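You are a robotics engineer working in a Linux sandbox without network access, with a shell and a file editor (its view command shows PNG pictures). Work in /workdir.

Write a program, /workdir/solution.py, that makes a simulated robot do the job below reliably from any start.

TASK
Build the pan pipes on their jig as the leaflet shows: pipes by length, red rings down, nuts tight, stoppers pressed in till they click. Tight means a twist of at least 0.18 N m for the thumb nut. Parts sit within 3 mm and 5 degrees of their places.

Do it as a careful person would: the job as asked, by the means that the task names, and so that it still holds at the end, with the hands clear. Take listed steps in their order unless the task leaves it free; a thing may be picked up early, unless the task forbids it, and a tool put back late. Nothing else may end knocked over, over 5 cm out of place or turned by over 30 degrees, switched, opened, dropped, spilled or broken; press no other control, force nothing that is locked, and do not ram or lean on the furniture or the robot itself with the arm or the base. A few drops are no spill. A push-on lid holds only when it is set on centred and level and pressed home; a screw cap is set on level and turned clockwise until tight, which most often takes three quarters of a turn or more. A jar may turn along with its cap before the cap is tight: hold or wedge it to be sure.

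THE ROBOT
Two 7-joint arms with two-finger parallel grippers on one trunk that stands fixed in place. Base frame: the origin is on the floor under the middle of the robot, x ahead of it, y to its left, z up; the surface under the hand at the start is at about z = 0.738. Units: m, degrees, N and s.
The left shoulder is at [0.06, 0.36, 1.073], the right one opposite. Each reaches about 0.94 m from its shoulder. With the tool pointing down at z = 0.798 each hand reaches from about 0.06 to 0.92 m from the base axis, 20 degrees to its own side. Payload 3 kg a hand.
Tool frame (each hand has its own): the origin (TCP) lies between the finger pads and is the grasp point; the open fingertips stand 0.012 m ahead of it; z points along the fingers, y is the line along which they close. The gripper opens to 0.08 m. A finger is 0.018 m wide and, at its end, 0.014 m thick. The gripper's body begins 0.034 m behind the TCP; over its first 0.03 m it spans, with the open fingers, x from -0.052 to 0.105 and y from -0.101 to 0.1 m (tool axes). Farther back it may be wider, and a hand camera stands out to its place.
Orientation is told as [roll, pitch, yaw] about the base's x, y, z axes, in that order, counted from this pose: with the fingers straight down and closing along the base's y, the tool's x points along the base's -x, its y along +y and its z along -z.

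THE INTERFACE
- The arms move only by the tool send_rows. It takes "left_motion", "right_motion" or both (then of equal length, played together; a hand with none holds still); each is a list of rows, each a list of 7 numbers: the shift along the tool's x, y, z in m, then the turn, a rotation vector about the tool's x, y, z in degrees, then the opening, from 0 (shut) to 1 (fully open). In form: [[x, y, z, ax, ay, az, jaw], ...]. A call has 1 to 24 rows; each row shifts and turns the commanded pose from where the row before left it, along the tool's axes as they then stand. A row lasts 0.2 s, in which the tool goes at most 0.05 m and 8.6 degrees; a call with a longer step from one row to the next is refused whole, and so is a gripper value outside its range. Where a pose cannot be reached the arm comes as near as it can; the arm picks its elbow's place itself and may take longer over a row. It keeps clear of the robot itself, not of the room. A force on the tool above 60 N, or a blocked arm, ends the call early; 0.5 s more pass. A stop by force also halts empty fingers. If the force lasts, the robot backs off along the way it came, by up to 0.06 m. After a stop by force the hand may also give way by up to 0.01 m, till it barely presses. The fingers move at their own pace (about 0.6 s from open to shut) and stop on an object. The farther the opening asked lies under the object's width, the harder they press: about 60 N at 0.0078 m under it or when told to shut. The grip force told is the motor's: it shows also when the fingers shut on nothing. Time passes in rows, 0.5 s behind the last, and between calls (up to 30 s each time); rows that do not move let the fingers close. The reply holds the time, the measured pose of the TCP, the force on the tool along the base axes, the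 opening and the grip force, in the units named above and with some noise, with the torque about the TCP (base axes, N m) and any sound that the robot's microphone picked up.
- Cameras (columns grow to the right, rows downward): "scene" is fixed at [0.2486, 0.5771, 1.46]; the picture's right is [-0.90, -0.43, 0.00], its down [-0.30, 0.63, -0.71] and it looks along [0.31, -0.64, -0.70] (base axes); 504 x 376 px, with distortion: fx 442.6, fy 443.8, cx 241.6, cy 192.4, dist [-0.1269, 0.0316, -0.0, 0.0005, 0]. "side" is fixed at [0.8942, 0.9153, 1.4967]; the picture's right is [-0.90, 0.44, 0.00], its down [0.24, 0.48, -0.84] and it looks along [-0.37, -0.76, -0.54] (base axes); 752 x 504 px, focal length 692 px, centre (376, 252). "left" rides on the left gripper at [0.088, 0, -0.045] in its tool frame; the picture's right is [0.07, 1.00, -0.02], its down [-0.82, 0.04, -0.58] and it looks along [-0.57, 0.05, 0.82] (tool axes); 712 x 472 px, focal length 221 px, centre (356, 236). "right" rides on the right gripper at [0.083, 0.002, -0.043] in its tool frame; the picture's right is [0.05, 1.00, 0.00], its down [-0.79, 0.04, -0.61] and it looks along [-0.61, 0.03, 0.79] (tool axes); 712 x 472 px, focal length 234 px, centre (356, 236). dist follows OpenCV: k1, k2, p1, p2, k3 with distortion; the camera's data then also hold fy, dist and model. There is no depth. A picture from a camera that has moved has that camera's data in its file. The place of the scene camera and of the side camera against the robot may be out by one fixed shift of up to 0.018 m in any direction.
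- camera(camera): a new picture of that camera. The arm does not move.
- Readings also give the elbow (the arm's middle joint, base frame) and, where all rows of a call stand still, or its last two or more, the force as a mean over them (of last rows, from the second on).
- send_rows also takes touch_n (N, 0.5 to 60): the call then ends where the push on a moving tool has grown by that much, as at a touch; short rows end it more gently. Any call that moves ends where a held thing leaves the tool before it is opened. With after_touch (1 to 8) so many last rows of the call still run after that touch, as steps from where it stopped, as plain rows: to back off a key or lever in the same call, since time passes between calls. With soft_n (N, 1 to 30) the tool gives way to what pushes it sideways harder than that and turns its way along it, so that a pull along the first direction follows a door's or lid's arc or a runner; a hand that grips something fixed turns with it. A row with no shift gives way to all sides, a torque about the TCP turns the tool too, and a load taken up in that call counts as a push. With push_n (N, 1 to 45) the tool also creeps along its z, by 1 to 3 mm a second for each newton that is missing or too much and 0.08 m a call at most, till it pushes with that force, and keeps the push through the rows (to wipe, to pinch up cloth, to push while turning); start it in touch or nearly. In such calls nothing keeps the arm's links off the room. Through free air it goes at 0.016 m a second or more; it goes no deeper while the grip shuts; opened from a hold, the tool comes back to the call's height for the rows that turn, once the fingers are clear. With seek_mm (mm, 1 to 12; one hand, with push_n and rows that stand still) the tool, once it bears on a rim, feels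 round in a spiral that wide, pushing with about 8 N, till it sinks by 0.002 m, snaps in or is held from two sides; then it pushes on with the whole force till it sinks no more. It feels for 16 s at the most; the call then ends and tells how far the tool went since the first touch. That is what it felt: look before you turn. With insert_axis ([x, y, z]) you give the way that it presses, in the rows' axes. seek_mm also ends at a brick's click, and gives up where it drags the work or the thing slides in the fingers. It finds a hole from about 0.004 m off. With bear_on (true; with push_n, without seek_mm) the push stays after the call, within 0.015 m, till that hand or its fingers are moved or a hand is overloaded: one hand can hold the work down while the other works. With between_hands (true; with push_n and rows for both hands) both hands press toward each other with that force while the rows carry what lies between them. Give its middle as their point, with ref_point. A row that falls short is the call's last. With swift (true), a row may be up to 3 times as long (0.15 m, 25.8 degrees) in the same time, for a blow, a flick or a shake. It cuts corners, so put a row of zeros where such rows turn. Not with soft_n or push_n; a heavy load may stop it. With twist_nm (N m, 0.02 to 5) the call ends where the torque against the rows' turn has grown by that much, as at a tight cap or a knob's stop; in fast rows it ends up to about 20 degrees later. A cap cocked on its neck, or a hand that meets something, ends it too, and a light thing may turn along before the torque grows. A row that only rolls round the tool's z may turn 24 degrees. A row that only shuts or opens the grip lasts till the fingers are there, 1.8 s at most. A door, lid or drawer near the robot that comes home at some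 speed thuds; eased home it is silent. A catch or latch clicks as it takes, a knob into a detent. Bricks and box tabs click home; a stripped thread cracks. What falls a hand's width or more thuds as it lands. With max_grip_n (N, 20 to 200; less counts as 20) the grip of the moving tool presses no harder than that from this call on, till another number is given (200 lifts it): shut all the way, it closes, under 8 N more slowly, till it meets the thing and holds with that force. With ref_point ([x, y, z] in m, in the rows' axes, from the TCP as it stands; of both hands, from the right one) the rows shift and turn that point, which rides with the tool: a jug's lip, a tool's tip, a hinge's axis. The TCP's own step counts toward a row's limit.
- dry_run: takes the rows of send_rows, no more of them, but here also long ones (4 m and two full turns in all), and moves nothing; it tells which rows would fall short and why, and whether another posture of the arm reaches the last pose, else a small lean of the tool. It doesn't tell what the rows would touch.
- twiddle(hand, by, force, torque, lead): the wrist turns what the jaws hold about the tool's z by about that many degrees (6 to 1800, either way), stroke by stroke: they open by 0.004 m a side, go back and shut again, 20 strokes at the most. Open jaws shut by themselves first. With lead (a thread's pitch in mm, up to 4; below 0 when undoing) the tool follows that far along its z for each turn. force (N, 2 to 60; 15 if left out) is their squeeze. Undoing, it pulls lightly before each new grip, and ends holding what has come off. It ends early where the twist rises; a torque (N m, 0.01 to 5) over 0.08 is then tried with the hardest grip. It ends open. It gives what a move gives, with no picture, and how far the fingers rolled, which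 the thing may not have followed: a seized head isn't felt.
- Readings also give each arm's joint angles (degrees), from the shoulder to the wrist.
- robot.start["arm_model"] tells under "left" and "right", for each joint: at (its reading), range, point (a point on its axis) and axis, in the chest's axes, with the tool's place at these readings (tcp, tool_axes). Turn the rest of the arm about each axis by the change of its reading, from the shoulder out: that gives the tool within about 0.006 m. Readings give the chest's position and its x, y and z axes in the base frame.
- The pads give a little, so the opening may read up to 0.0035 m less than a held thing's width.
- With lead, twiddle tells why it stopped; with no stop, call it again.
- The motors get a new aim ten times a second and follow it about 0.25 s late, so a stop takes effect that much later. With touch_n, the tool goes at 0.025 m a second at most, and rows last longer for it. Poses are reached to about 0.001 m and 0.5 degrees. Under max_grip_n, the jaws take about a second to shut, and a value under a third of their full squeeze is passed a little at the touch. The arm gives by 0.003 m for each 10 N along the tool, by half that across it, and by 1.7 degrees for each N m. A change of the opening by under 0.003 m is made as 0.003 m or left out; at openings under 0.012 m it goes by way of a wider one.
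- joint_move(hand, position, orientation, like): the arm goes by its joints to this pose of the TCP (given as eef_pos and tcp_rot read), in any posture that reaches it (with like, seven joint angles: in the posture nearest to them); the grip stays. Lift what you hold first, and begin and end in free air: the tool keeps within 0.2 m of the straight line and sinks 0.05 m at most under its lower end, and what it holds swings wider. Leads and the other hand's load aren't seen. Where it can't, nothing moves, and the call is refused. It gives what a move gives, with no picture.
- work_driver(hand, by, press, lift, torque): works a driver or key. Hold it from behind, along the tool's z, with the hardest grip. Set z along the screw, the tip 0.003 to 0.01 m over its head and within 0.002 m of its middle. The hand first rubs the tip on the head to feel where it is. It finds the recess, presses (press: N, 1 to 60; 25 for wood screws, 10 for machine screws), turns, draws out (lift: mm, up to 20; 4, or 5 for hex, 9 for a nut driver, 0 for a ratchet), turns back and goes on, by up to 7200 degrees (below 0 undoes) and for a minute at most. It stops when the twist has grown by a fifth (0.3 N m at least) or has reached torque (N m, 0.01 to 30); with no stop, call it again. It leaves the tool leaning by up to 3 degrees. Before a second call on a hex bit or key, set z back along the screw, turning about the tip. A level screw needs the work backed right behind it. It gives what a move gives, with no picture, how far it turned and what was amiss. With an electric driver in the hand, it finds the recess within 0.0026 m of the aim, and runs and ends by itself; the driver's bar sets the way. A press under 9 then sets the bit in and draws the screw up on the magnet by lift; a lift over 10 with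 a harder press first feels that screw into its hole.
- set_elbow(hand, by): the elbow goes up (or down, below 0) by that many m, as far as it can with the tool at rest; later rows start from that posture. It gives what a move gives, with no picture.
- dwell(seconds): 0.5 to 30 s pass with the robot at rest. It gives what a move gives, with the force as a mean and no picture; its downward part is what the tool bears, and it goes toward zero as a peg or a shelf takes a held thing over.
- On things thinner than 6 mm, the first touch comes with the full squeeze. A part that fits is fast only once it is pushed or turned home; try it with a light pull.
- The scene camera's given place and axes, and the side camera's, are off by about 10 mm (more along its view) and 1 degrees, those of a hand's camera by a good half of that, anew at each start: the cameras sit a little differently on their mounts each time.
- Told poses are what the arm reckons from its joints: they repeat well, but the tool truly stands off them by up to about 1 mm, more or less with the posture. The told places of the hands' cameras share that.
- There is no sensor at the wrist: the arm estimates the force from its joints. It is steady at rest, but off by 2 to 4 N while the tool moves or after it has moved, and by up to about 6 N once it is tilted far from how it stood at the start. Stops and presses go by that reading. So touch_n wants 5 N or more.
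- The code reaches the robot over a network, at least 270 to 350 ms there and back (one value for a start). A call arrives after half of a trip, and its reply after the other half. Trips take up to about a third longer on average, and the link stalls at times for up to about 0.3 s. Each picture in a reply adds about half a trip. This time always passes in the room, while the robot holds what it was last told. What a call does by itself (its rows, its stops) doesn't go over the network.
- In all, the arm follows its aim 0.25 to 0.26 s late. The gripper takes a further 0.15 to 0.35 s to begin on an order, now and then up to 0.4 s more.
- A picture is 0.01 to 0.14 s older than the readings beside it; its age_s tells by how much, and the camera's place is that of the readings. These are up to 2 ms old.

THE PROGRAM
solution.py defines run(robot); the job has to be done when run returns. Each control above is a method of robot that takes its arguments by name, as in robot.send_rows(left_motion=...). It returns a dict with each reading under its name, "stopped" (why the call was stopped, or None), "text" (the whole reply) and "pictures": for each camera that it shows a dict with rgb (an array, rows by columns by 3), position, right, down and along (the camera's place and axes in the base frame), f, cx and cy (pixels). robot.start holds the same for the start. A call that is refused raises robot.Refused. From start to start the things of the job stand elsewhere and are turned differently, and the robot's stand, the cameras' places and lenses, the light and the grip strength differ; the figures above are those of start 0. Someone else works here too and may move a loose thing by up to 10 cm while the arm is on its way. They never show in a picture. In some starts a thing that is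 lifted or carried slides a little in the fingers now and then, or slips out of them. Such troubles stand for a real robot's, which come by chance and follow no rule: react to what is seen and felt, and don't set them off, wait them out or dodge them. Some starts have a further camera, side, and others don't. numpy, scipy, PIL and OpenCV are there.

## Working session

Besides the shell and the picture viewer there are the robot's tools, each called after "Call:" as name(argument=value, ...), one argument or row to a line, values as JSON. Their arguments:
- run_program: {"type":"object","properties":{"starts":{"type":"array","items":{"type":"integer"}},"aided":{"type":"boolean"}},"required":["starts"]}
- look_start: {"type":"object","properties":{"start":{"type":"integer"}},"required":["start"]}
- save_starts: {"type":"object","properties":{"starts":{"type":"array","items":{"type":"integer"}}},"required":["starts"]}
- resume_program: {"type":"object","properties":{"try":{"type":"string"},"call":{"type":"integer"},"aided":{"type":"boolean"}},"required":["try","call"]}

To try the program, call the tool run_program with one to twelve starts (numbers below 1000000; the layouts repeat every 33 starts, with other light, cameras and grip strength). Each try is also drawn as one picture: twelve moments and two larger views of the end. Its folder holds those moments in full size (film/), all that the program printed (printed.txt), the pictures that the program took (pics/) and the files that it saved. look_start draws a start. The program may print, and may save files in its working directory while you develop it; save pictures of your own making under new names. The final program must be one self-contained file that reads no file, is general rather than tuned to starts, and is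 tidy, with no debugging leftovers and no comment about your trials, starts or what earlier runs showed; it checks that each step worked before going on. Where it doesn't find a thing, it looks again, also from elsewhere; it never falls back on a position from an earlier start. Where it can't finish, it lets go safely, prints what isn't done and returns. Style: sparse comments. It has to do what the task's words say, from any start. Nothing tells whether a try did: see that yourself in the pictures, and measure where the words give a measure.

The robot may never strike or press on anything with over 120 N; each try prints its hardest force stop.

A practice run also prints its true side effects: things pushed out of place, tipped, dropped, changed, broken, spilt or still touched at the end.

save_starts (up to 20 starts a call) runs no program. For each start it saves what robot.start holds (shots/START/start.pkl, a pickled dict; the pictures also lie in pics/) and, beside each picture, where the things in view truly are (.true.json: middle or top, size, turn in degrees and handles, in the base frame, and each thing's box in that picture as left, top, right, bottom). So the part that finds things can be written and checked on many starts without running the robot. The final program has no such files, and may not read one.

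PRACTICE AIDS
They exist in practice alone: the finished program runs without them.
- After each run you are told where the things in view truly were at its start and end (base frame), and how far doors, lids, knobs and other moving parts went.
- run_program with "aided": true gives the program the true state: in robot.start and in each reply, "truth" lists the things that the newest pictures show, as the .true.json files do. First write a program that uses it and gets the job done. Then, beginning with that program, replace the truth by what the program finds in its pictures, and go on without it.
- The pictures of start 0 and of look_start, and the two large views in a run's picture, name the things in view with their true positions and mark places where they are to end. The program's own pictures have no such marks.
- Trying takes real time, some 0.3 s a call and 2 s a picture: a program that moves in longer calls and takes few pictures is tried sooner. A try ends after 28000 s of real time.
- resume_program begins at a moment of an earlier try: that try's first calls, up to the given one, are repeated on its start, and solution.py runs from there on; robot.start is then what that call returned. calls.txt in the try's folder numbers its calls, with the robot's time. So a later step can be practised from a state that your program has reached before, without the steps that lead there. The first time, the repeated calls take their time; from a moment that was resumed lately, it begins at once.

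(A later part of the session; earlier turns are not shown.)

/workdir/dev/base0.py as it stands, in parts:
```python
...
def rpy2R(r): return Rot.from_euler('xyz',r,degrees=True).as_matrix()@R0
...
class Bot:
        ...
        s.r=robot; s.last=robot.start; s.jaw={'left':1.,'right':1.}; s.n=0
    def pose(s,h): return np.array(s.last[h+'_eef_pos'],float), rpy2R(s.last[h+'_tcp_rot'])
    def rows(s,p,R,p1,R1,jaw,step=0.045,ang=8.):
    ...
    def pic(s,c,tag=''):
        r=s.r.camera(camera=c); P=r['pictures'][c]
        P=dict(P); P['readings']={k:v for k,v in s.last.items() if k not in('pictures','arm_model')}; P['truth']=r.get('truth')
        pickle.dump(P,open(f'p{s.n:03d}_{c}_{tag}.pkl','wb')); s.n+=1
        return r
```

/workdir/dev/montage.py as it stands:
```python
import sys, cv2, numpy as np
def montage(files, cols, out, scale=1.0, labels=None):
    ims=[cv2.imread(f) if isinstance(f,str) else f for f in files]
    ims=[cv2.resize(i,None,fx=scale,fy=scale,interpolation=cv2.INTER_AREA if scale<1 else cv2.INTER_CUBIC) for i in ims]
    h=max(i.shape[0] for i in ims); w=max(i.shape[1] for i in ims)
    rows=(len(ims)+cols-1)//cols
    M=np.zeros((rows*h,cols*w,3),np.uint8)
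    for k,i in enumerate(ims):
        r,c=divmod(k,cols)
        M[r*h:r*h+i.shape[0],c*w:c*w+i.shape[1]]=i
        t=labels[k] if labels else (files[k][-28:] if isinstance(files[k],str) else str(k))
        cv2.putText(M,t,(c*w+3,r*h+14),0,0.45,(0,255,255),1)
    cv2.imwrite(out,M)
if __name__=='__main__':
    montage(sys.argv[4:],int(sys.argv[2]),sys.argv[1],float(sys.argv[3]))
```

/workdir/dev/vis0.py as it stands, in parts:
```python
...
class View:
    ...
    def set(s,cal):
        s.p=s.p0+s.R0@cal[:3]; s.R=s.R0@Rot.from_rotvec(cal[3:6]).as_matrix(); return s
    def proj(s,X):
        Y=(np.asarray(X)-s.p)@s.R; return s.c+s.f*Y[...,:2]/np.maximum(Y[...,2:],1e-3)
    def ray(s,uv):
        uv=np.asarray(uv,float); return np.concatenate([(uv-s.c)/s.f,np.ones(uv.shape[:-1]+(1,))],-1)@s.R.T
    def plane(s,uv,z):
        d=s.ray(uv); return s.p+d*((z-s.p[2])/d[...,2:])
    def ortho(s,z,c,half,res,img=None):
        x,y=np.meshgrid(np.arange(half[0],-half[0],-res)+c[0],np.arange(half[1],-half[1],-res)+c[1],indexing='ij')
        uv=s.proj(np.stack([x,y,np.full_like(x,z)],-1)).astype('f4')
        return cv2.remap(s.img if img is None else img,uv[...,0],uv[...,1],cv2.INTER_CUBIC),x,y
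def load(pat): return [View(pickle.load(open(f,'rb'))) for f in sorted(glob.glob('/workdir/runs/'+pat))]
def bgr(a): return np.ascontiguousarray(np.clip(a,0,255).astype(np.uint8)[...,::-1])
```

View /workdir/pics/m.png

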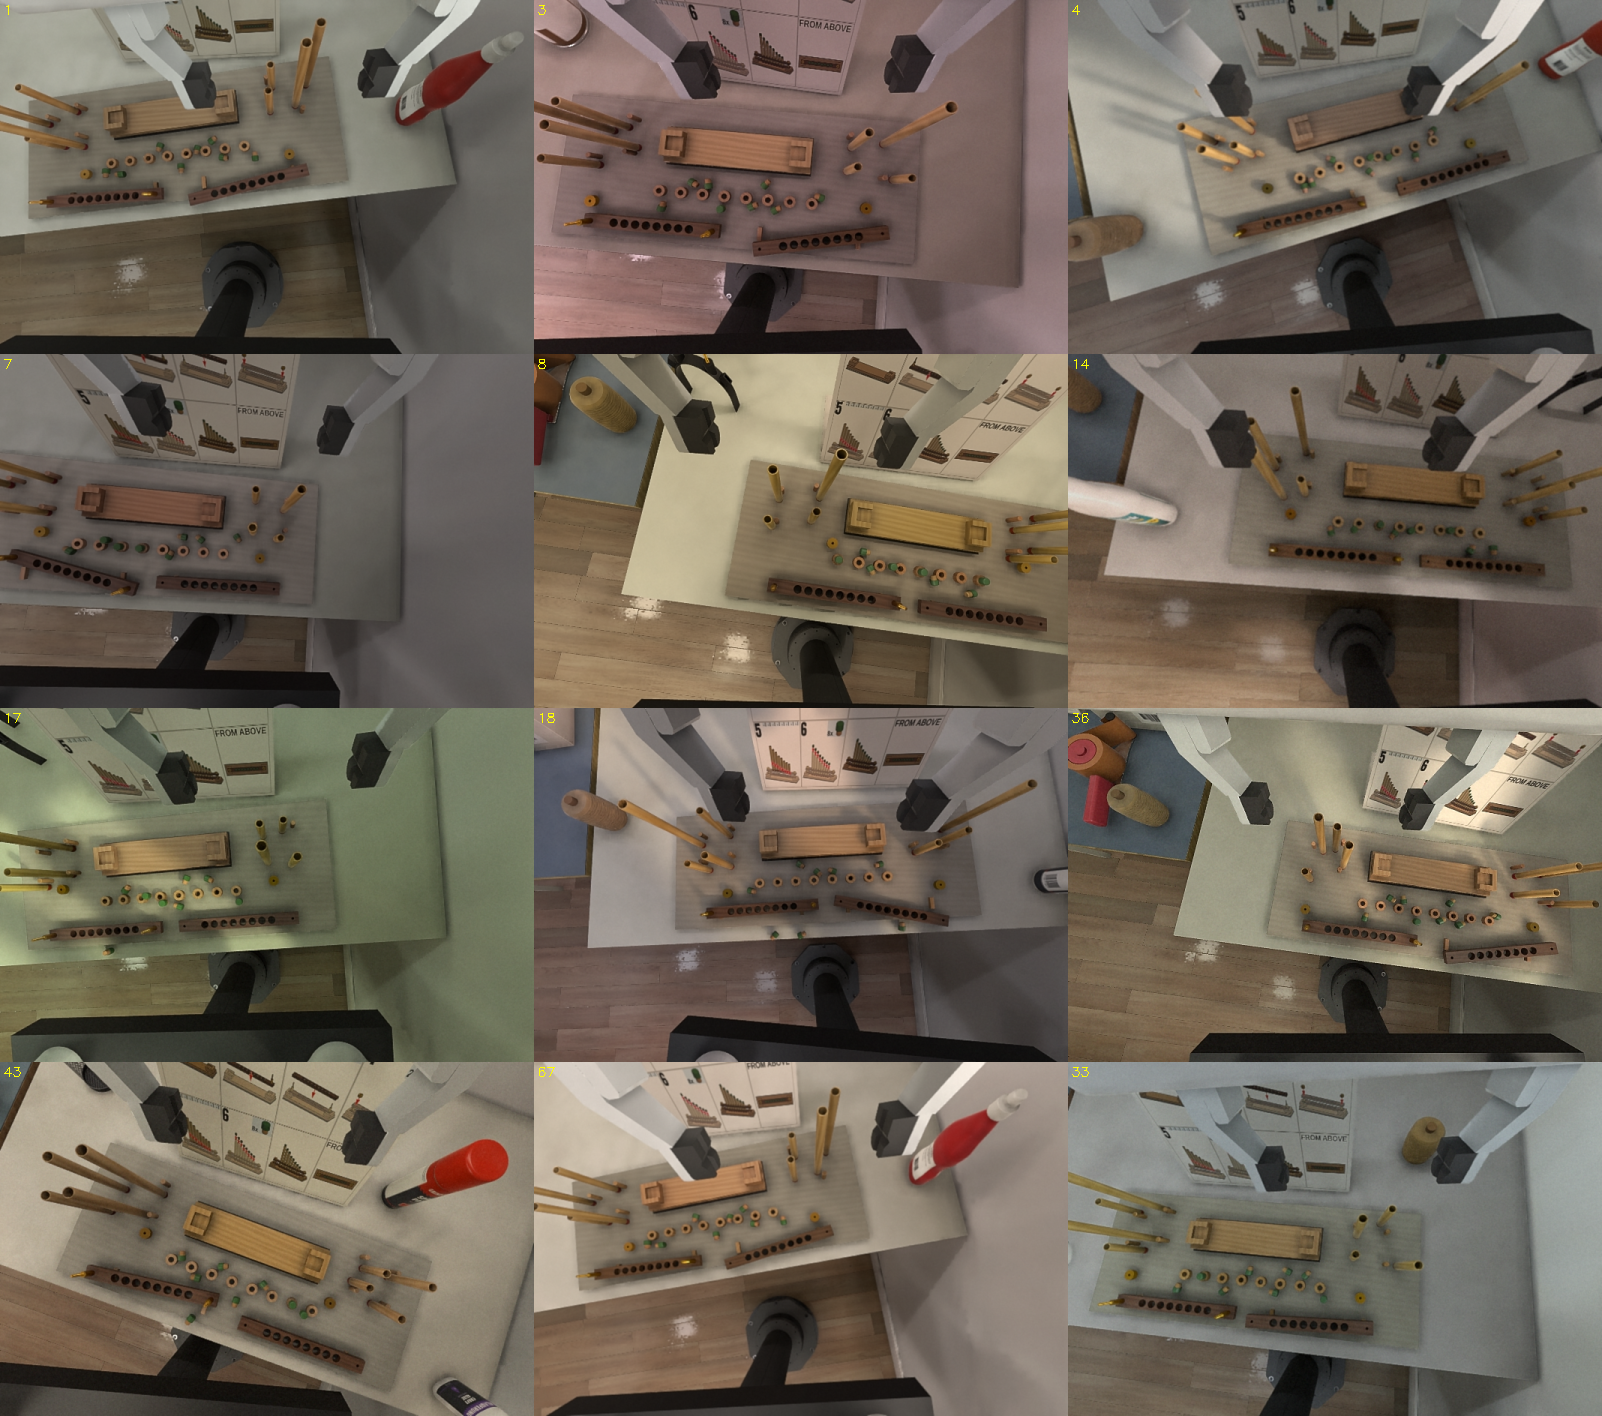

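```bash
cd /workdir/dev && cat >> vis0.py <<'EOF'
def sample(img,uv):
    uv=np.asarray(uv,'f4'); sh=uv.shape[:-1]; q=uv.reshape(-1,sh[-1],2) if uv.ndim>2 else uv.reshape(1,-1,2)
    return cv2.remap(img,q,None,cv2.INTER_CUBIC,borderMode=cv2.BORDER_REPLICATE).reshape(sh+img.shape[2:])
def circle(c,r,n=32):
    a=np.arange(n)*2*np.pi/n; N=np.stack([np.cos(a),np.sin(a),0*a],1)
    return np.asarray(c)+r*N, np.stack([-N[:,1],N[:,0],0*a],1), N
def edges(v,P,T,N,reach,w):
    uv=v.proj(P); t=v.proj(P+1e-4*T)-uv; n=t[:,::-1]*[1,-1]; n/=np.linalg.norm(n,axis=1,keepdims=True)+1e-12
    n*=np.sign(((v.proj(P+1e-4*N)-uv)*n).sum(1))[:,None]
    s=np.arange(-reach-1.5,reach+1.6,.25)
    prof=sample(v.img,uv[:,None]+s[:,None]*n[:,None])
    k=np.arange(-6,7)*.25; k=k*np.exp(-k*k/(2*.6**2)); k/=np.abs(k).sum()/2
    g=np.lib.stride_tricks.sliding_window_view(prof,13,axis=1)@k
    g=-(g@np.asarray(w,float)) if w is not None else np.linalg.norm(g,axis=2)
    s=s[6:-6]; i=g.argmax(1); ok=(i>0)&(i<len(s)-1); i=np.clip(i,1,len(s)-2); j=np.arange(len(i))
    a,b,c=g[j,i-1],g[j,i],g[j,i+1]
    d=s[i]+.25*np.clip(.5*(a-c)/np.minimum(a-2*b+c,-1e-6),-1,1)
    ok&=(uv>3).all(1)&(uv<np.array(v.img.shape[1::-1])-4).all(1)
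    return uv+d[:,None]*n,n,np.where(ok,b,0)
def fit_circle(v,c,r,w,reach=(3,1.5,1.5)):
    c=np.array(c,float)
    for re in reach:
        P,T,N=circle(c,r,40); e,n,st=edges(v,P,T,N,re,w); ok=st>2
        if ok.sum()<20: return None
        X=v.plane(e[ok],c[2])[:,:2]; wt=np.ones(len(X)); px=np.linalg.norm(c-v.p)/v.f
        for it in range(5):
            D=X-c[:2]; d=np.linalg.norm(D,axis=1); A=np.c_[D/d[:,None],np.ones(len(d))]
            x=np.linalg.lstsq(A*wt[:,None],(d-r)*wt,rcond=None)[0]; c[:2]+=x[:2]; r+=x[2]
            res=(np.linalg.norm(X-c[:2],axis=1)-r)/px; wt=1/np.sqrt(1+(res/.25)**2)
    return c,r,(np.abs(res)<.4).sum()/40
def find_holes(v,z,c,half,radii,thr=.6,res=.001):
    O,x,y=v.ortho(z,c,half,res); L=cv2.GaussianBlur(np.log(np.maximum(O[...,0],0)+10),(0,0),.8)
    gx=cv2.Sobel(L,cv2.CV_32F,1,0)/8; gy=cv2.Sobel(L,cv2.CV_32F,0,1)/8; m=np.hypot(gx,gy)+.015; gx/=m; gy/=m
    S=[]
    for r in radii:
        r=r/res; k=np.arange(-int(r+3),int(r+3)+1); X,Y=np.meshgrid(k,k); d=np.hypot(X,Y)+1e-9; W=np.exp(-(d-r)**2/.8); W/=W.sum()
        S.append(cv2.filter2D(gx,-1,W*X/d)+cv2.filter2D(gy,-1,W*Y/d))
    S=np.array(S); B=S.max(0); I=S.argmax(0)
    pk=(B==cv2.dilate(B,np.ones((9,9))))&(B>thr)
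    return [(np.array([x[i,j],y[i,j],z]),radii[I[i,j]],B[i,j]) for i,j in zip(*np.nonzero(pk))]
def tri(vs,uvs):
    A=np.zeros((3,3)); b=np.zeros(3)
    for v,uv in zip(vs,uvs):
        d=v.ray(uv); d/=np.linalg.norm(d); M=np.eye(3)-np.outer(d,d); A+=M; b+=M@v.p
    return np.linalg.solve(A,b)
def observe(V,c,z=.76):
    obs=[]
    for v in V:
        o=[]
        for p,r,s in find_holes(v,z,c,(.14,.28),[.005,.006,.007,.008,.009,.0105]):
            if (v.p[2]-z)/np.linalg.norm(v.p-p)<.6: continue
            f=fit_circle(v,p,r,(-1,0,0))
            if f and f[2]>.8: o.append((v.proj(f[0]),f[1]/(v.p[2]-z)))
        obs.append(o)
    return obs
def tracks(V,obs,z,tol):
    T=[]
    for i,(v,o) in enumerate(zip(V,obs)):
        if not o: continue
        uv=np.array([a for a,_ in o]); rr=np.array([a for _,a in o])*(v.p[2]-z)
        X=v.plane(uv,np.where(rr>.0075,z+.005,z-.005)[:,None])[:,:2]
        if T:
            C=np.array([t['c'] for t in T]); D=C[:,None]-X[None]; same=np.abs(np.array([t['r'] for t in T])[:,None]-rr)<.0015
            cand=D[(np.linalg.norm(D,axis=2)<.03)&same]
            sc=[np.exp(-((D-s)**2).sum(2)/.004**2)[same].sum() for s in cand]; X=X+cand[np.argmax(sc)]
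        for k in range(len(o)):
            d=[np.linalg.norm(t['c']-X[k])+(abs(t['r']-rr[k])>.0015) for t in T]
            if d and min(d)<tol: T[np.argmin(d)]['o'].append((i,*o[k]))
            else: T.append(dict(c=X[k],r=rr[k],o=[(i,*o[k])]))
    return [t['o'] for t in T if len(t['o'])>=3]
def calibrate(V,T):
    def res(cal):
        for v in V: v.set(cal)
        out=[]
        for t in T:
            X=tri([V[i] for i,_,_ in t],[u for _,u,_ in t])
            out+=[V[i].proj(X)-u for i,u,_ in t]
        return np.concatenate(out)
    r=least_squares(res,np.zeros(6),loss='soft_l1',f_scale=.3,x_scale=.001)
    e=res(r.x); return r.x,e,np.sqrt(np.diag(np.linalg.inv(r.jac.T@r.jac)))*e.std()
def tool(v,h):
    r=v.P['readings']; return np.array(r[h+'_eef_pos']),rpy2R(r[h+'_tcp_rot'])
EOF
python3 - <<'EOF'
from vis0 import *
import time
np.set_printoptions(precision=2,suppress=True,linewidth=150)
for h in ('right','left'):
    V=load(f'004_start0/p*{h}_cal.pkl'); t=time.time()
    obs=observe(V,(.49,-.02)); print([len(o) for o in obs],time.time()-t)
    T=tracks(V,obs,.76,.007)
    cal,e,sd=calibrate(V,T); print(h,cal*1000,e.std(),np.median(abs(e)),sd*1000)
    np.save(f'cal0_{h}.npy',cal)
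    for t in T:
        X=tri([V[i] for i,_,_ in t],[u for _,u,_ in t]); print(X*1000,len(t),round(np.mean([r*(V[i].p[2]-X[2]) for i,_,r in t])*2000,2))
    for v in V[:6]:
        p,R=tool(v,h); print((v.p0-p)@R*1000,Rot.from_matrix(R.T@v.R0).as_rotvec(degrees=True))
EOF
```

```text
[25, 25, 21, 20, 16, 12, 18, 19, 9, 20, 15, 9] 1.9724626541137695
right [ 0.82 -6.31  7.48  3.05 -3.43 -1.15] 0.21686239477158953 0.12320751472373104 [0.08 0.08 0.1  0.3  0.32 0.36]
[524.59 151.24 757.14] 4 12.04
[512.72  58.11 757.58] 12 12.1
[506.8   11.62 757.6 ] 12 12.06
[500.87 -34.79 757.48] 9 12.02
[494.98 -81.28 757.45] 9 12.0
[ 489.05 -127.86  757.36] 9 12.13
[ 483.12 -174.48  757.24] 9 12.15
[461.76 239.35 765.14] 3 17.42
[459.12 215.98 766.18] 4 17.3
[456.25 193.64 766.21] 4 17.26
[453.43 171.42 766.13] 6 17.38
[450.57 149.04 766.17] 6 17.39
[447.71 126.68 766.29] 10 17.38
[444.87 104.4  766.26] 11 17.39
[442.03  82.12 766.26] 11 17.42
[415.86 -21.52 766.27] 10 6.06
[411.92 -70.12 766.03] 9 17.5
[410.11 -92.59 765.97] 9 17.51
[ 408.33 -115.02  765.99] 9 17.55
[ 406.64 -137.5   766.1 ] 7 17.48
[ 404.82 -159.97  766.06] 6 17.47
[ 403.07 -182.34  766.23] 6 17.36
[ 401.56 -204.29  766.72] 4 17.31
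[ 399.63 -226.95  766.46] 4 17.27
[524.5  151.18 757.4 ] 5 12.23
[501.01 -34.95 757.59] 3 12.33
[495.09 -81.39 757.58] 3 12.3
[ 81.43   1.72 -43.08] [-30.23 -28.55  83.69]
[ 82.71   1.6  -43.43] [-30.3  -28.72  83.64]
[ 82.55   1.55 -43.28] [-30.32 -28.51  83.69]
[ 82.5    2.3  -43.18] [-30.05 -28.72  83.6 ]
[ 82.54   1.93 -42.93] [-30.18 -28.52  83.66]
[ 82.43   2.24 -43.35] [-30.02 -28.53  83.65]
[24, 23, 21, 21, 22, 17, 20, 21, 11, 23, 18, 11] 2.002572774887085
left [ -4.44  -0.01 -12.18  -0.38   6.43  -7.47] 0.16232549802225135 0.11328352724702029 [0.06 0.06 0.06 0.21 0.21 0.26]
[524.98 150.71 758.16] 8 12.24
[513.12  57.71 758.13] 12 12.26
[507.2   11.2  758.17] 12 12.34
[501.28 -35.31 758.28] 12 12.31
[495.35 -81.84 758.36] 12 12.31
[ 489.47 -128.2   758.61] 11 12.39
[ 483.55 -174.64  758.68] 10 12.4
[462.4  237.04 767.65] 5 17.21
[459.42 215.62 766.88] 4 17.3
[456.69 193.1  767.16] 6 17.31
[453.86 170.65 767.28] 8 17.36
[450.98 148.49 767.18] 8 17.36
[448.06 126.32 766.91] 11 17.42
[445.22 104.04 766.88] 11 17.49
[442.32  81.75 766.82] 11 17.46
[412.3  -70.68 766.84] 12 17.73
[410.52 -93.08 766.84] 11 17.72
[ 408.75 -115.51  766.87] 11 17.77
[ 407.09 -137.8   767.11] 10 17.7
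[ 405.27 -160.26  766.93] 8 17.78
[ 403.6  -182.57  767.29] 9 17.7
[ 401.82 -204.97  767.28] 7 17.68
[ 400.05 -227.33  767.37] 7 17.75
[ 395.99 -276.14  766.98] 3 6.13
[ 86.87   0.72 -45.35] [-28.9  -25.57  83.61]
[ 87.3    1.04 -46.15] [-28.97 -25.53  83.64]
[ 88.15   2.08 -46.19] [-29.21 -25.48  83.62]
[ 88.12   0.78 -45.21] [-28.93 -25.6   83.7 ]
[ 87.63   0.86 -45.92] [-29.11 -25.49  83.53]
[ 87.92   1.32 -46.56] [-28.98 -25.81  83.86]
```

```bash
cd /workdir/dev && python3 - <<'EOF'
from vis0 import *
from montage import montage
import time
np.set_printoptions(precision=1,suppress=True,linewidth=170)
ims=[];lab=[];CAL={}
for s in [1,3,4,7,8,14,17,18,36,43,67,33]:
  for h in ('right','left'):
    V=load(f'005_start{s}/p*{h}_cal.pkl'); t=time.time()
    th=load(f'005_start{s}/p*{h}_over.pkl')[0].P['truth']; th=th['things'] if isinstance(th,dict) else th
    m=np.mean([t['centre'] for t in th if t['name']=='cane pipe'],0); z0=[t['foot_top_z'][0] for t in th if t['name']=='cane pipe'][0]
    obs=observe(V,m[:2]+[-.12,0])
    T=tracks(V,obs,.76,.007)
    cal,e,sd=calibrate(V,T); 
    Z=[];
    for t in T:
        X=tri([V[i] for i,_,_ in t],[u for _,u,_ in t]); r=np.mean([r*(V[i].p[2]-X[2]) for i,_,r in t])
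        if .005<r<.007: Z.append(X[2]-z0)
    M=np.array([(v.p0-tool(v,h)[0])@tool(v,h)[1] for v in V])
    v=V[1]; p,R=tool(v,h)
    print(s,h,[len(o) for o in obs],len(T),cal*1000,'%.2f %.2f'%(e.std(),np.median(abs(e))),sd*1000,'z%.1f'%(np.median(Z)*1000),(v.p-p)@R*1000,M.std(0)*1000)
    CAL[s,h]=cal
    y,z=np.meshgrid(np.r_[np.arange(-.058,-.036,.0002),np.arange(.036,.058,.0002)],np.arange(-.014,.016,.0002))
    X=p+np.stack([y*0+.0088,y,z],-1)@R.T
    im=bgr(sample(v.img,v.proj(X))); im[70,::4]=(0,0,255); im[120,::4]=(0,0,255); im[::4,40]=(0,0,255); im[::4,180]=(0,0,255); im[::4,90]=(0,0,255); im[::4,130]=(0,0,255)
    ims.append(im); lab.append(f'{s}{h}')
pickle.dump(CAL,open('cal5.pkl','wb'))
montage(ims,6,'../pics/m.png',1,lab)
EOF
```

```text
1 right [23, 19, 14, 20, 15] 19 [  1.6  -3.7 -12.5  -2.7  -4.3   5.6] 0.06 0.03 [0.1 0.  0.1 0.2 0.2 0.3] z10.1 [ 97.9   5.7 -50.3] [0.1 0.1 0.2]
1 left [21, 18, 15, 18, 14] 18 [-9.7 -2.3  3.2 -3.9 -4.7  8.2] 0.13 0.08 [0.1 0.1 0.3 0.3 0.4 0.6] z10.6 [ 89.9  -7.9 -38.3] [0.1 0.2 0.1]
3 right [21, 14, 12, 14, 13] 15 [ 2.2  1.   1.  -7.2  0.3 -7.5] 0.11 0.08 [0.1 0.1 0.2 0.4 0.4 0.8] z10.6 [ 85.7   2.3 -41.8] [0.1 0.1 0.1]
3 left [21, 16, 11, 19, 10] 15 [  5.3   0.8 -16.9  -3.6  -4.4  -1.4] 0.15 0.11 [0.2 0.1 0.4 0.6 0.8 1.2] z9.9 [ 92.9   8.8 -50.8] [0.1 0.1 0.1]
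4 right [20, 13, 10, 16, 10] 14 [-4.7  1.9  5.6  7.7  2.6  1.7] 0.15 0.07 [0.1 0.1 0.4 0.6 0.7 1.2] z10.4 [ 88.   -4.2 -42.9] [0.1 0.2 0.2]
4 left [17, 12, 9, 12, 13] 13 [ 5.7  2.8  2.1 -2.9 -2.2 -9.8] 0.11 0.07 [0.1 0.1 0.3 0.5 0.6 1.1] z10.8 [ 83.1   3.8 -45. ] [0.1 0.1 0.2]
7 right [21, 13, 12, 16, 12] 16 [-2.3 -5.5  1.7  4.8  2.7  0.6] 0.12 0.09 [0.1 0.1 0.3 0.4 0.5 1. ] z9.9 [ 92.7  -9.2 -39.4] [0.2 0.1 0.2]
7 left [21, 15, 12, 15, 12] 14 [-2.3  3.1  8.7  3.4 -1.7  4.5] 0.10 0.06 [0.1 0.1 0.2 0.4 0.5 0.8] z9.7 [ 74.6  -5.1 -37.2] [0.  0.1 0.1]
8 right [20, 16, 14, 16, 13] 15 [-0.2  1.7 -8.3 -6.8 -7.9  2.6] 0.09 0.05 [0.1 0.1 0.2 0.3 0.4 0.7] z10.3 [ 92.1   3.3 -51.3] [0.1 0.1 0.1]
8 left [20, 17, 12, 18, 10] 17 [-3.8 -1.   6.7 -5.7 -5.3  2.5] 0.12 0.09 [0.1 0.1 0.3 0.4 0.6 0.6] z10.3 [ 86.9  -0.1 -41.3] [0.1 0.1 0.1]
14 right [21, 16, 14, 17, 16] 17 [ 6.2 -1.3 -5.7 -3.9  1.   3.1] 0.08 0.07 [0.1 0.1 0.2 0.3 0.3 0.6] z9.7 [ 97.    2.  -49.9] [0.1 0.1 0.1]
14 left [21, 13, 11, 14, 11] 12 [ 1.7  1.8  9.5  5.3 -5.6  5.8] 0.15 0.09 [0.2 0.2 0.4 0.7 1.  1.9] z10.2 [ 79.7   7.8 -40.8] [0.1 0.1 0.2]
17 right [22, 17, 15, 18, 16] 19 [  4.1   0.6  -0.1   0.2 -13.3   2.7] 0.17 0.12 [0.2 0.1 0.4 0.6 0.6 1.3] z10.2 [ 90.6   0.3 -47.1] [0.1 0.2 0.1]
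17 left [21, 17, 13, 15, 13] 15 [  0.4   1.1   0.4   3.4 -10.9  -1.9] 0.12 0.10 [0.2 0.1 0.3 0.5 0.7 1.3] z9.9 [ 89.8   2.2 -44.4] [0.1 0.1 0.2]
18 right [21, 19, 13, 14, 13] 14 [ 2.6  6.5 -4.7  0.3 -3.  -6.6] 0.17 0.09 [0.2 0.2 0.5 0.7 1.1 1.8] z9.8 [ 84.   -3.7 -50.8] [0.1 0.2 0.1]
18 left [21, 15, 13, 18, 15] 17 [-1.1  5.2  9.1  6.4 -5.2 -3.8] 0.06 0.03 [0.1 0.1 0.1 0.2 0.2 0.4] z10.3 [ 77.8   6.4 -39.5] [0.1 0.1 0.2]
36 right [21, 14, 11, 13, 12] 12 [ 0.1  1.1 13.5 -0.4 -7.1  8.2] 0.12 0.07 [0.2 0.1 0.3 0.5 0.7 1.4] z9.9 [ 83.8   0.4 -36.8] [0.1 0.2 0.2]
36 left [22, 16, 11, 20, 11] 16 [ 0.1 -2.7  0.3 -9.2 -2.8 -6.9] 0.15 0.10 [0.2 0.1 0.5 0.6 0.8 1.2] z10.9 [ 93.2   3.2 -45.6] [0.1 0.1 0.1]
43 right [20, 14, 14, 15, 15] 15 [ 1.2 -0.9  0.4  2.8 -8.3 -2.1] 0.10 0.07 [0.1 0.1 0.2 0.4 0.4 0.7] z10.0 [ 89.7  -4.2 -43.6] [0.1 0.1 0.2]
43 left [22, 13, 12, 19, 11] 15 [ 6.4 -0.7  1.7  6.7  9.6 -3.2] 0.14 0.09 [0.2 0.2 0.5 0.6 0.7 1.3] z9.7 [ 88.8   9.4 -45.2] [0.1 0.1 0.3]
67 right [21, 19, 14, 20, 14] 19 [ 1.4  3.  11.6  1.3 -1.6  4. ] 0.11 0.07 [0.1 0.1 0.2 0.3 0.4 0.5] z10.0 [ 81.9  -3.4 -36.3] [0.2 0.  0.2]
67 left [22, 17, 15, 20, 15] 18 [-6.1 -0.4  4.2 -3.6  6.2  0.5] 0.10 0.07 [0.1 0.1 0.2 0.3 0.3 0.6] z10.0 [ 87.7  -0.8 -40.2] [0.  0.1 0.1]
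33 right [21, 18, 14, 15, 12] 14 [ 6.1 -0.8 -9.8 -1.2  0.7  4.6] 0.15 0.10 [0.2 0.1 0.4 0.7 1.  1.5] z10.0 [ 88.3  11.5 -48.4] [0.2 0.1 0.1]
33 left [22, 18, 15, 20, 15] 19 [-2.3  4.1  7.9  2.   7.2 -0.1] 0.12 0.07 [0.1 0.1 0.2 0.3 0.4 0.6] z10.1 [ 75.5  -3.3 -38.9] [0.2 0.1 0.2]
```

View /workdir/pics/m.png

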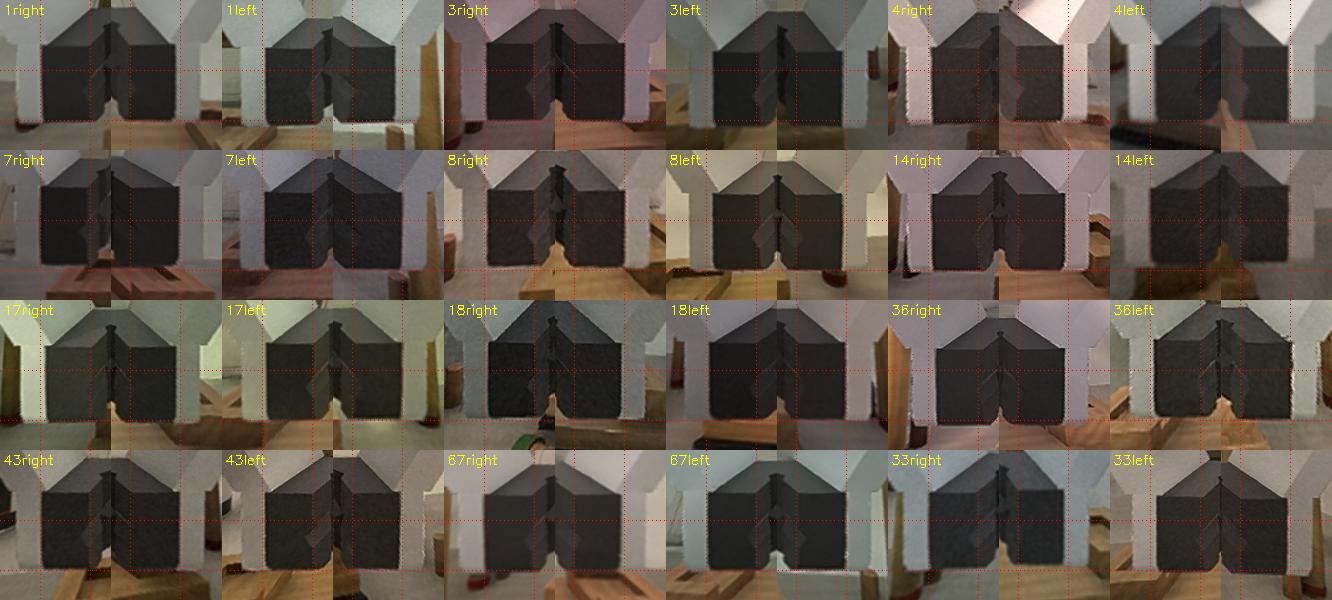

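```bash
cd /workdir/dev
python3 - <<'EOF'
from vis0 import *
from montage import montage
cal=np.load('cal0_right.npy')
V=[v.set(cal) for v in load('002_start0/p*jig.pkl')+load('004_start0/p*right_cal.pkl')+load('002_start0/p*stop.pkl')+load('002_start0/p*post.pkl')]
np.set_printoptions(precision=2,suppress=True,linewidth=170)
def seg(a,b,N,n=8):
    a=np.array(a,float);b=np.array(b,float); t=(np.arange(n)+.5)/n
    return a+t[:,None]*(b-a),np.tile((b-a)/np.linalg.norm(b-a),(n,1)),np.tile(np.array(N,float),(n,1))
def cat(L): return [np.concatenate(x) for x in zip(*L)]
def jig(q,v):
    x,y,th,a,b,c,wk,wp,h2,h3,lb,wb,h1=q
    R=Rot.from_euler('z',th).as_matrix(); o=np.array([x,y,0]); e=(v.p-o)@R; L=[]
    for s in (1,-1):
        for t in (1,-1):
            L.append(seg((s*a,t*wk,h2),(s*b,t*wk,h2),(0,t,0)))
            L.append(seg((s*a,t*wp,h2),(s*c,t*wp,h2),(0,-t,0)))
            L.append(seg((s*a,t*wp,h2),(s*a,t*wk,h2),(-s,0,0),4))
        L.append(seg((s*b,-wk,h2),(s*b,wk,h2),(s,0,0)))
        L.append(seg((s*c,-wp,h2),(s*c,wp,h2),(-s,0,0)))
        L.append(seg((s*a,-wp*.3,h3),(s*a,wp*.6,h3),(-s,0,0)))
        L.append(seg((-.09,s*wb,h1),(.09,s*wb,h1),(0,s,0),12))
        L.append(seg((s*lb,wk+.003,h1),(s*lb,wb,h1),(s,0,0),3))
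    P,T,N=cat(L); return P@R.T+o,T@R.T,N@R.T
def fit(model,q,V,reaches,w=None):
    q=np.array(q,float)
    for re in reaches:
        E=[edges(v,*model(q,v),re,w) for v in V]
        def res(q): return np.concatenate([(((v.proj(model(q,v)[0])-e)*n).sum(1))[s>4] for v,(e,n,s) in zip(V,E)])
        r=least_squares(res,q,loss='cauchy',f_scale=max(.3,re/6),x_scale=.001); q=r.x
    print(np.median(abs(r.fun)),len(r.fun)); return q
def draw(v,P,k=3):
    im=cv2.resize(bgr(v.img*1.3),None,fx=k,fy=k,interpolation=cv2.INTER_CUBIC); uv=(v.proj(P)+.5)*k-.5
    for u in uv: cv2.circle(im,tuple(int(round(x)) for x in u),1,(255,255,0),-1)
    lo=np.maximum(uv.min(0).astype(int)-25,0); hi=uv.max(0).astype(int)+25
    return cv2.rotate(im[lo[1]:hi[1],lo[0]:hi[0]],cv2.ROTATE_180)
import inspect
O,x,y=V[7].ortho(.785,(.6,-.02),(.07,.19),.0004); cv2.imwrite('../pics/m2.png',bgr(O))
for nm,i,j,a,b in [('blk near right out',0,2,(790,314),(731,906-614)),('blk near right in',0,2,(683,307),(579,891-614)),('blk far right out',0,2,(779,217),(683,806-614)),('pocket far',0,2,(755,231),(663,821-614)),('pocket near',0,2,(760,283),(681,869-614)),('base near right',0,2,(762,346),(711,968-614)),('floor far in',0,2,(684,232),(571,828-614)),('blk near left out',0,1,(171,216),(1221-926,199)),('blk near left in',0,1,(247,227),(1327-926,212)),('base near left',0,1,(190,252),(1224-926,257))]:
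    f=lambda p:np.array([711,471])-((np.array(p)+.5)/1.3-.5)
    print(nm,tri([V[i],V[j]],[f(a),f(b)])*1000)
EOF
```

```text
blk near right out [ 557.62 -170.72  786.94]
blk near right in [ 560.02 -126.59  786.27]
blk far right out [ 606.75 -175.79  788.87]
pocket far [ 601.09 -167.3   785.25]
pocket near [ 572.42 -161.91  786.76]
base near right [ 545.64 -169.    772.23]
floor far in [ 601.33 -134.61  781.17]
blk near left out [596.2  129.03 787.27]
blk near left in [592.13  88.72 785.96]
base near left [585.44 132.37 767.97]
```

```bash
cd /workdir/dev && cat >> vis0.py <<'EOF'
np.set_printoptions(precision=2,suppress=True,linewidth=170)
def seg(a,b,N,n=8):
    a=np.array(a,float);b=np.array(b,float); t=(np.arange(n)+.5)/n
    return a+t[:,None]*(b-a),np.tile((b-a)/np.linalg.norm(b-a),(n,1)),np.tile(np.array(N,float),(n,1))
def cat(L): return [np.concatenate(x) for x in zip(*L)]
def fit(model,q,V,reaches,w=None,thr=4):
    q=np.array(q,float)
    for re in reaches:
        E=[edges(v,*model(q,v),re,w) for v in V]
        def res(q): return np.concatenate([(((v.proj(model(q,v)[0])-e)*n).sum(1))[s>thr] for v,(e,n,s) in zip(V,E)])
        r=least_squares(res,q,loss='cauchy',f_scale=max(.3,re/6),x_scale=.001); q=r.x
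    print('med',np.median(abs(r.fun)).round(2),len(r.fun)); return q
def draw(v,P,k=3,m=25):
    im=cv2.resize(bgr(v.img*1.3),None,fx=k,fy=k,interpolation=cv2.INTER_CUBIC); uv=(v.proj(P)+.5)*k-.5
    for u in uv: cv2.circle(im,tuple(int(round(x)) for x in u),1,(255,255,0),-1)
    lo=np.maximum(uv.min(0).astype(int)-m,0); hi=uv.max(0).astype(int)+m
    return cv2.rotate(im[lo[1]:hi[1],lo[0]:hi[0]],cv2.ROTATE_180)
def cyl(v,a,b,r,top=True,bot=True,n=8):
    a=np.array(a,float);b=np.array(b,float); d=(b-a)/np.linalg.norm(b-a); e=v.p-a; e-=d*(e@d); D=np.linalg.norm(e); e/=D; f=np.cross(d,e); al=np.arccos(min(r/D,1)); L=[]
    for s in (1,-1):
        N=e*np.cos(al)+s*f*np.sin(al); L.append(seg(a+r*N,b+r*N,N,n))
    for c,s,on in ((a,-1,bot),(b,1,top)):
        if not on: continue
        t=np.linspace(-.85,.85,n); t=np.pi+t*(np.pi-al) if (v.p-c)@d*s>0 else t*al
        N=np.cos(t)[:,None]*e+np.sin(t)[:,None]*f; L.append((c+r*N,np.cross(d,N),N))
    return cat(L)
EOF
python3 - <<'EOF'
from vis0 import *
from montage import montage
cal=np.load('cal0_right.npy')
V=[v.set(cal) for v in load('002_start0/p*jig.pkl')+load('004_start0/p*right_cal.pkl')+load('002_start0/p*stop.pkl')+load('002_start0/p*post.pkl')+load('002_start0/p*plain.pkl')+load('002_start0/p*pipes.pkl')]
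def jig(q,v):
    x,y,th,a,b,c,wk,wp,h2,h3,lb,wb,h1=q
    R=Rot.from_euler('z',th).as_matrix(); o=np.array([x,y,0]); e=(v.p-o)@R; L=[]
    for s in (1,-1):
        for t in (1,-1):
            L.append(seg((s*a,t*wk,h2),(s*b,t*wk,h2),(0,t,0)))
            L.append(seg((s*a,t*wp,h2),(s*c,t*wp,h2),(0,-t,0)))
            L.append(seg((s*a,t*wp,h2),(s*a,t*wk,h2),(-s,0,0),4))
        L.append(seg((s*b,-wk,h2),(s*b,wk,h2),(s,0,0)))
        L.append(seg((s*c,-wp,h2),(s*c,wp,h2),(-s,0,0)))
        L.append(seg((s*a,-wp*.6,h3),(s*a,wp*.3,h3),(-s,0,0)))
        L.append(seg((-.09,s*wb,h1),(.09,s*wb,h1),(0,s,0),12))
        L.append(seg((s*lb,wk+.003,h1),(s*lb,wb,h1),(s,0,0),3))
    P,T,N=cat(L); return P@R.T+o,T@R.T,N@R.T
q=fit(jig,[.6015,-.024,np.radians(82.7),.109,.1512,.143,.025,.0145,.787,.781,.152,.036,.769],[V[i] for i in (0,1,2,4,5,6,7,8,9,10,12,13)],(4,3,2,1.5,1.5)); print(q*1000)
ims=[draw(V[i],jig(q,V[i])[0],2) for i in (0,7)]
def post(q,v):
    x,y,r1,z0,z1,r2,z2=q
    return cat([cyl(v,(x,y,z0),(x,y,z1),r1),cyl(v,(x,y,z1+.005),(x,y,z2),r2,bot=False)])
W=[V[i] for i in (4,5,7,9,12,13,17)]
q=fit(post,[.4358,.0336,.006,.766,.787,.0028,.810],W,(4,3,2,1.5),w=(.5,1,-1.5)); print('post',q*1000)
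ims2=[draw(v,post(q,v)[0],4) for v in W[1::2]+W[-1:]]
def nut(q,v):
    x,y,r,z0,z1,r2=q; P,T,N=circle((x,y,z1),r2,12)
    return cat([cyl(v,(x,y,z0),(x,y,z1),r),(P,T,-N)])
W=[V[i] for i in (3,4,6,18,19)]
q=fit(nut,[.46,-.266,.012,.7475,.7595,.0028],W,(4,3,2,1.5),w=(1,0,-1)); print('nut',q*1000)
ims2+=[draw(v,nut(q,v)[0],4) for v in W[-2:]]
def stop(q,v):
    x,y,z,th,ph,r,l,r2,l2=q; c=np.array([x,y,z]); d=np.array([np.cos(th)*np.cos(ph),np.sin(th)*np.cos(ph),np.sin(ph)])
    return cat([cyl(v,c-d*l,c,r,top=False),cyl(v,c+d*.004,c+d*l2,r2,bot=False)])
for p,W in (((.484,.051,.756),(15,16,5)),((.529,-.008,.756),(1,2)),((.466,-.179,.76),(19,)),((.525,-.1,.756),(2,15))):
    ims2+=[draw(V[i],np.array([p]),4,130) for i in W]
montage(ims,1,'../pics/m.png'); montage(ims2,5,'../pics/m2.png')
EOF
```

```text
med 0.25 1640
[ 603.17  -24.14 1444.69  110.61  153.45  141.94   26.08   14.63  785.73  779.03  155.09   37.1   767.57]
med 0.39 337
post [436.    33.83   5.59 767.37 787.88   2.7  807.26]
med 0.3 209
nut [ 458.64 -265.55   11.49  751.29  759.91    2.29]
```

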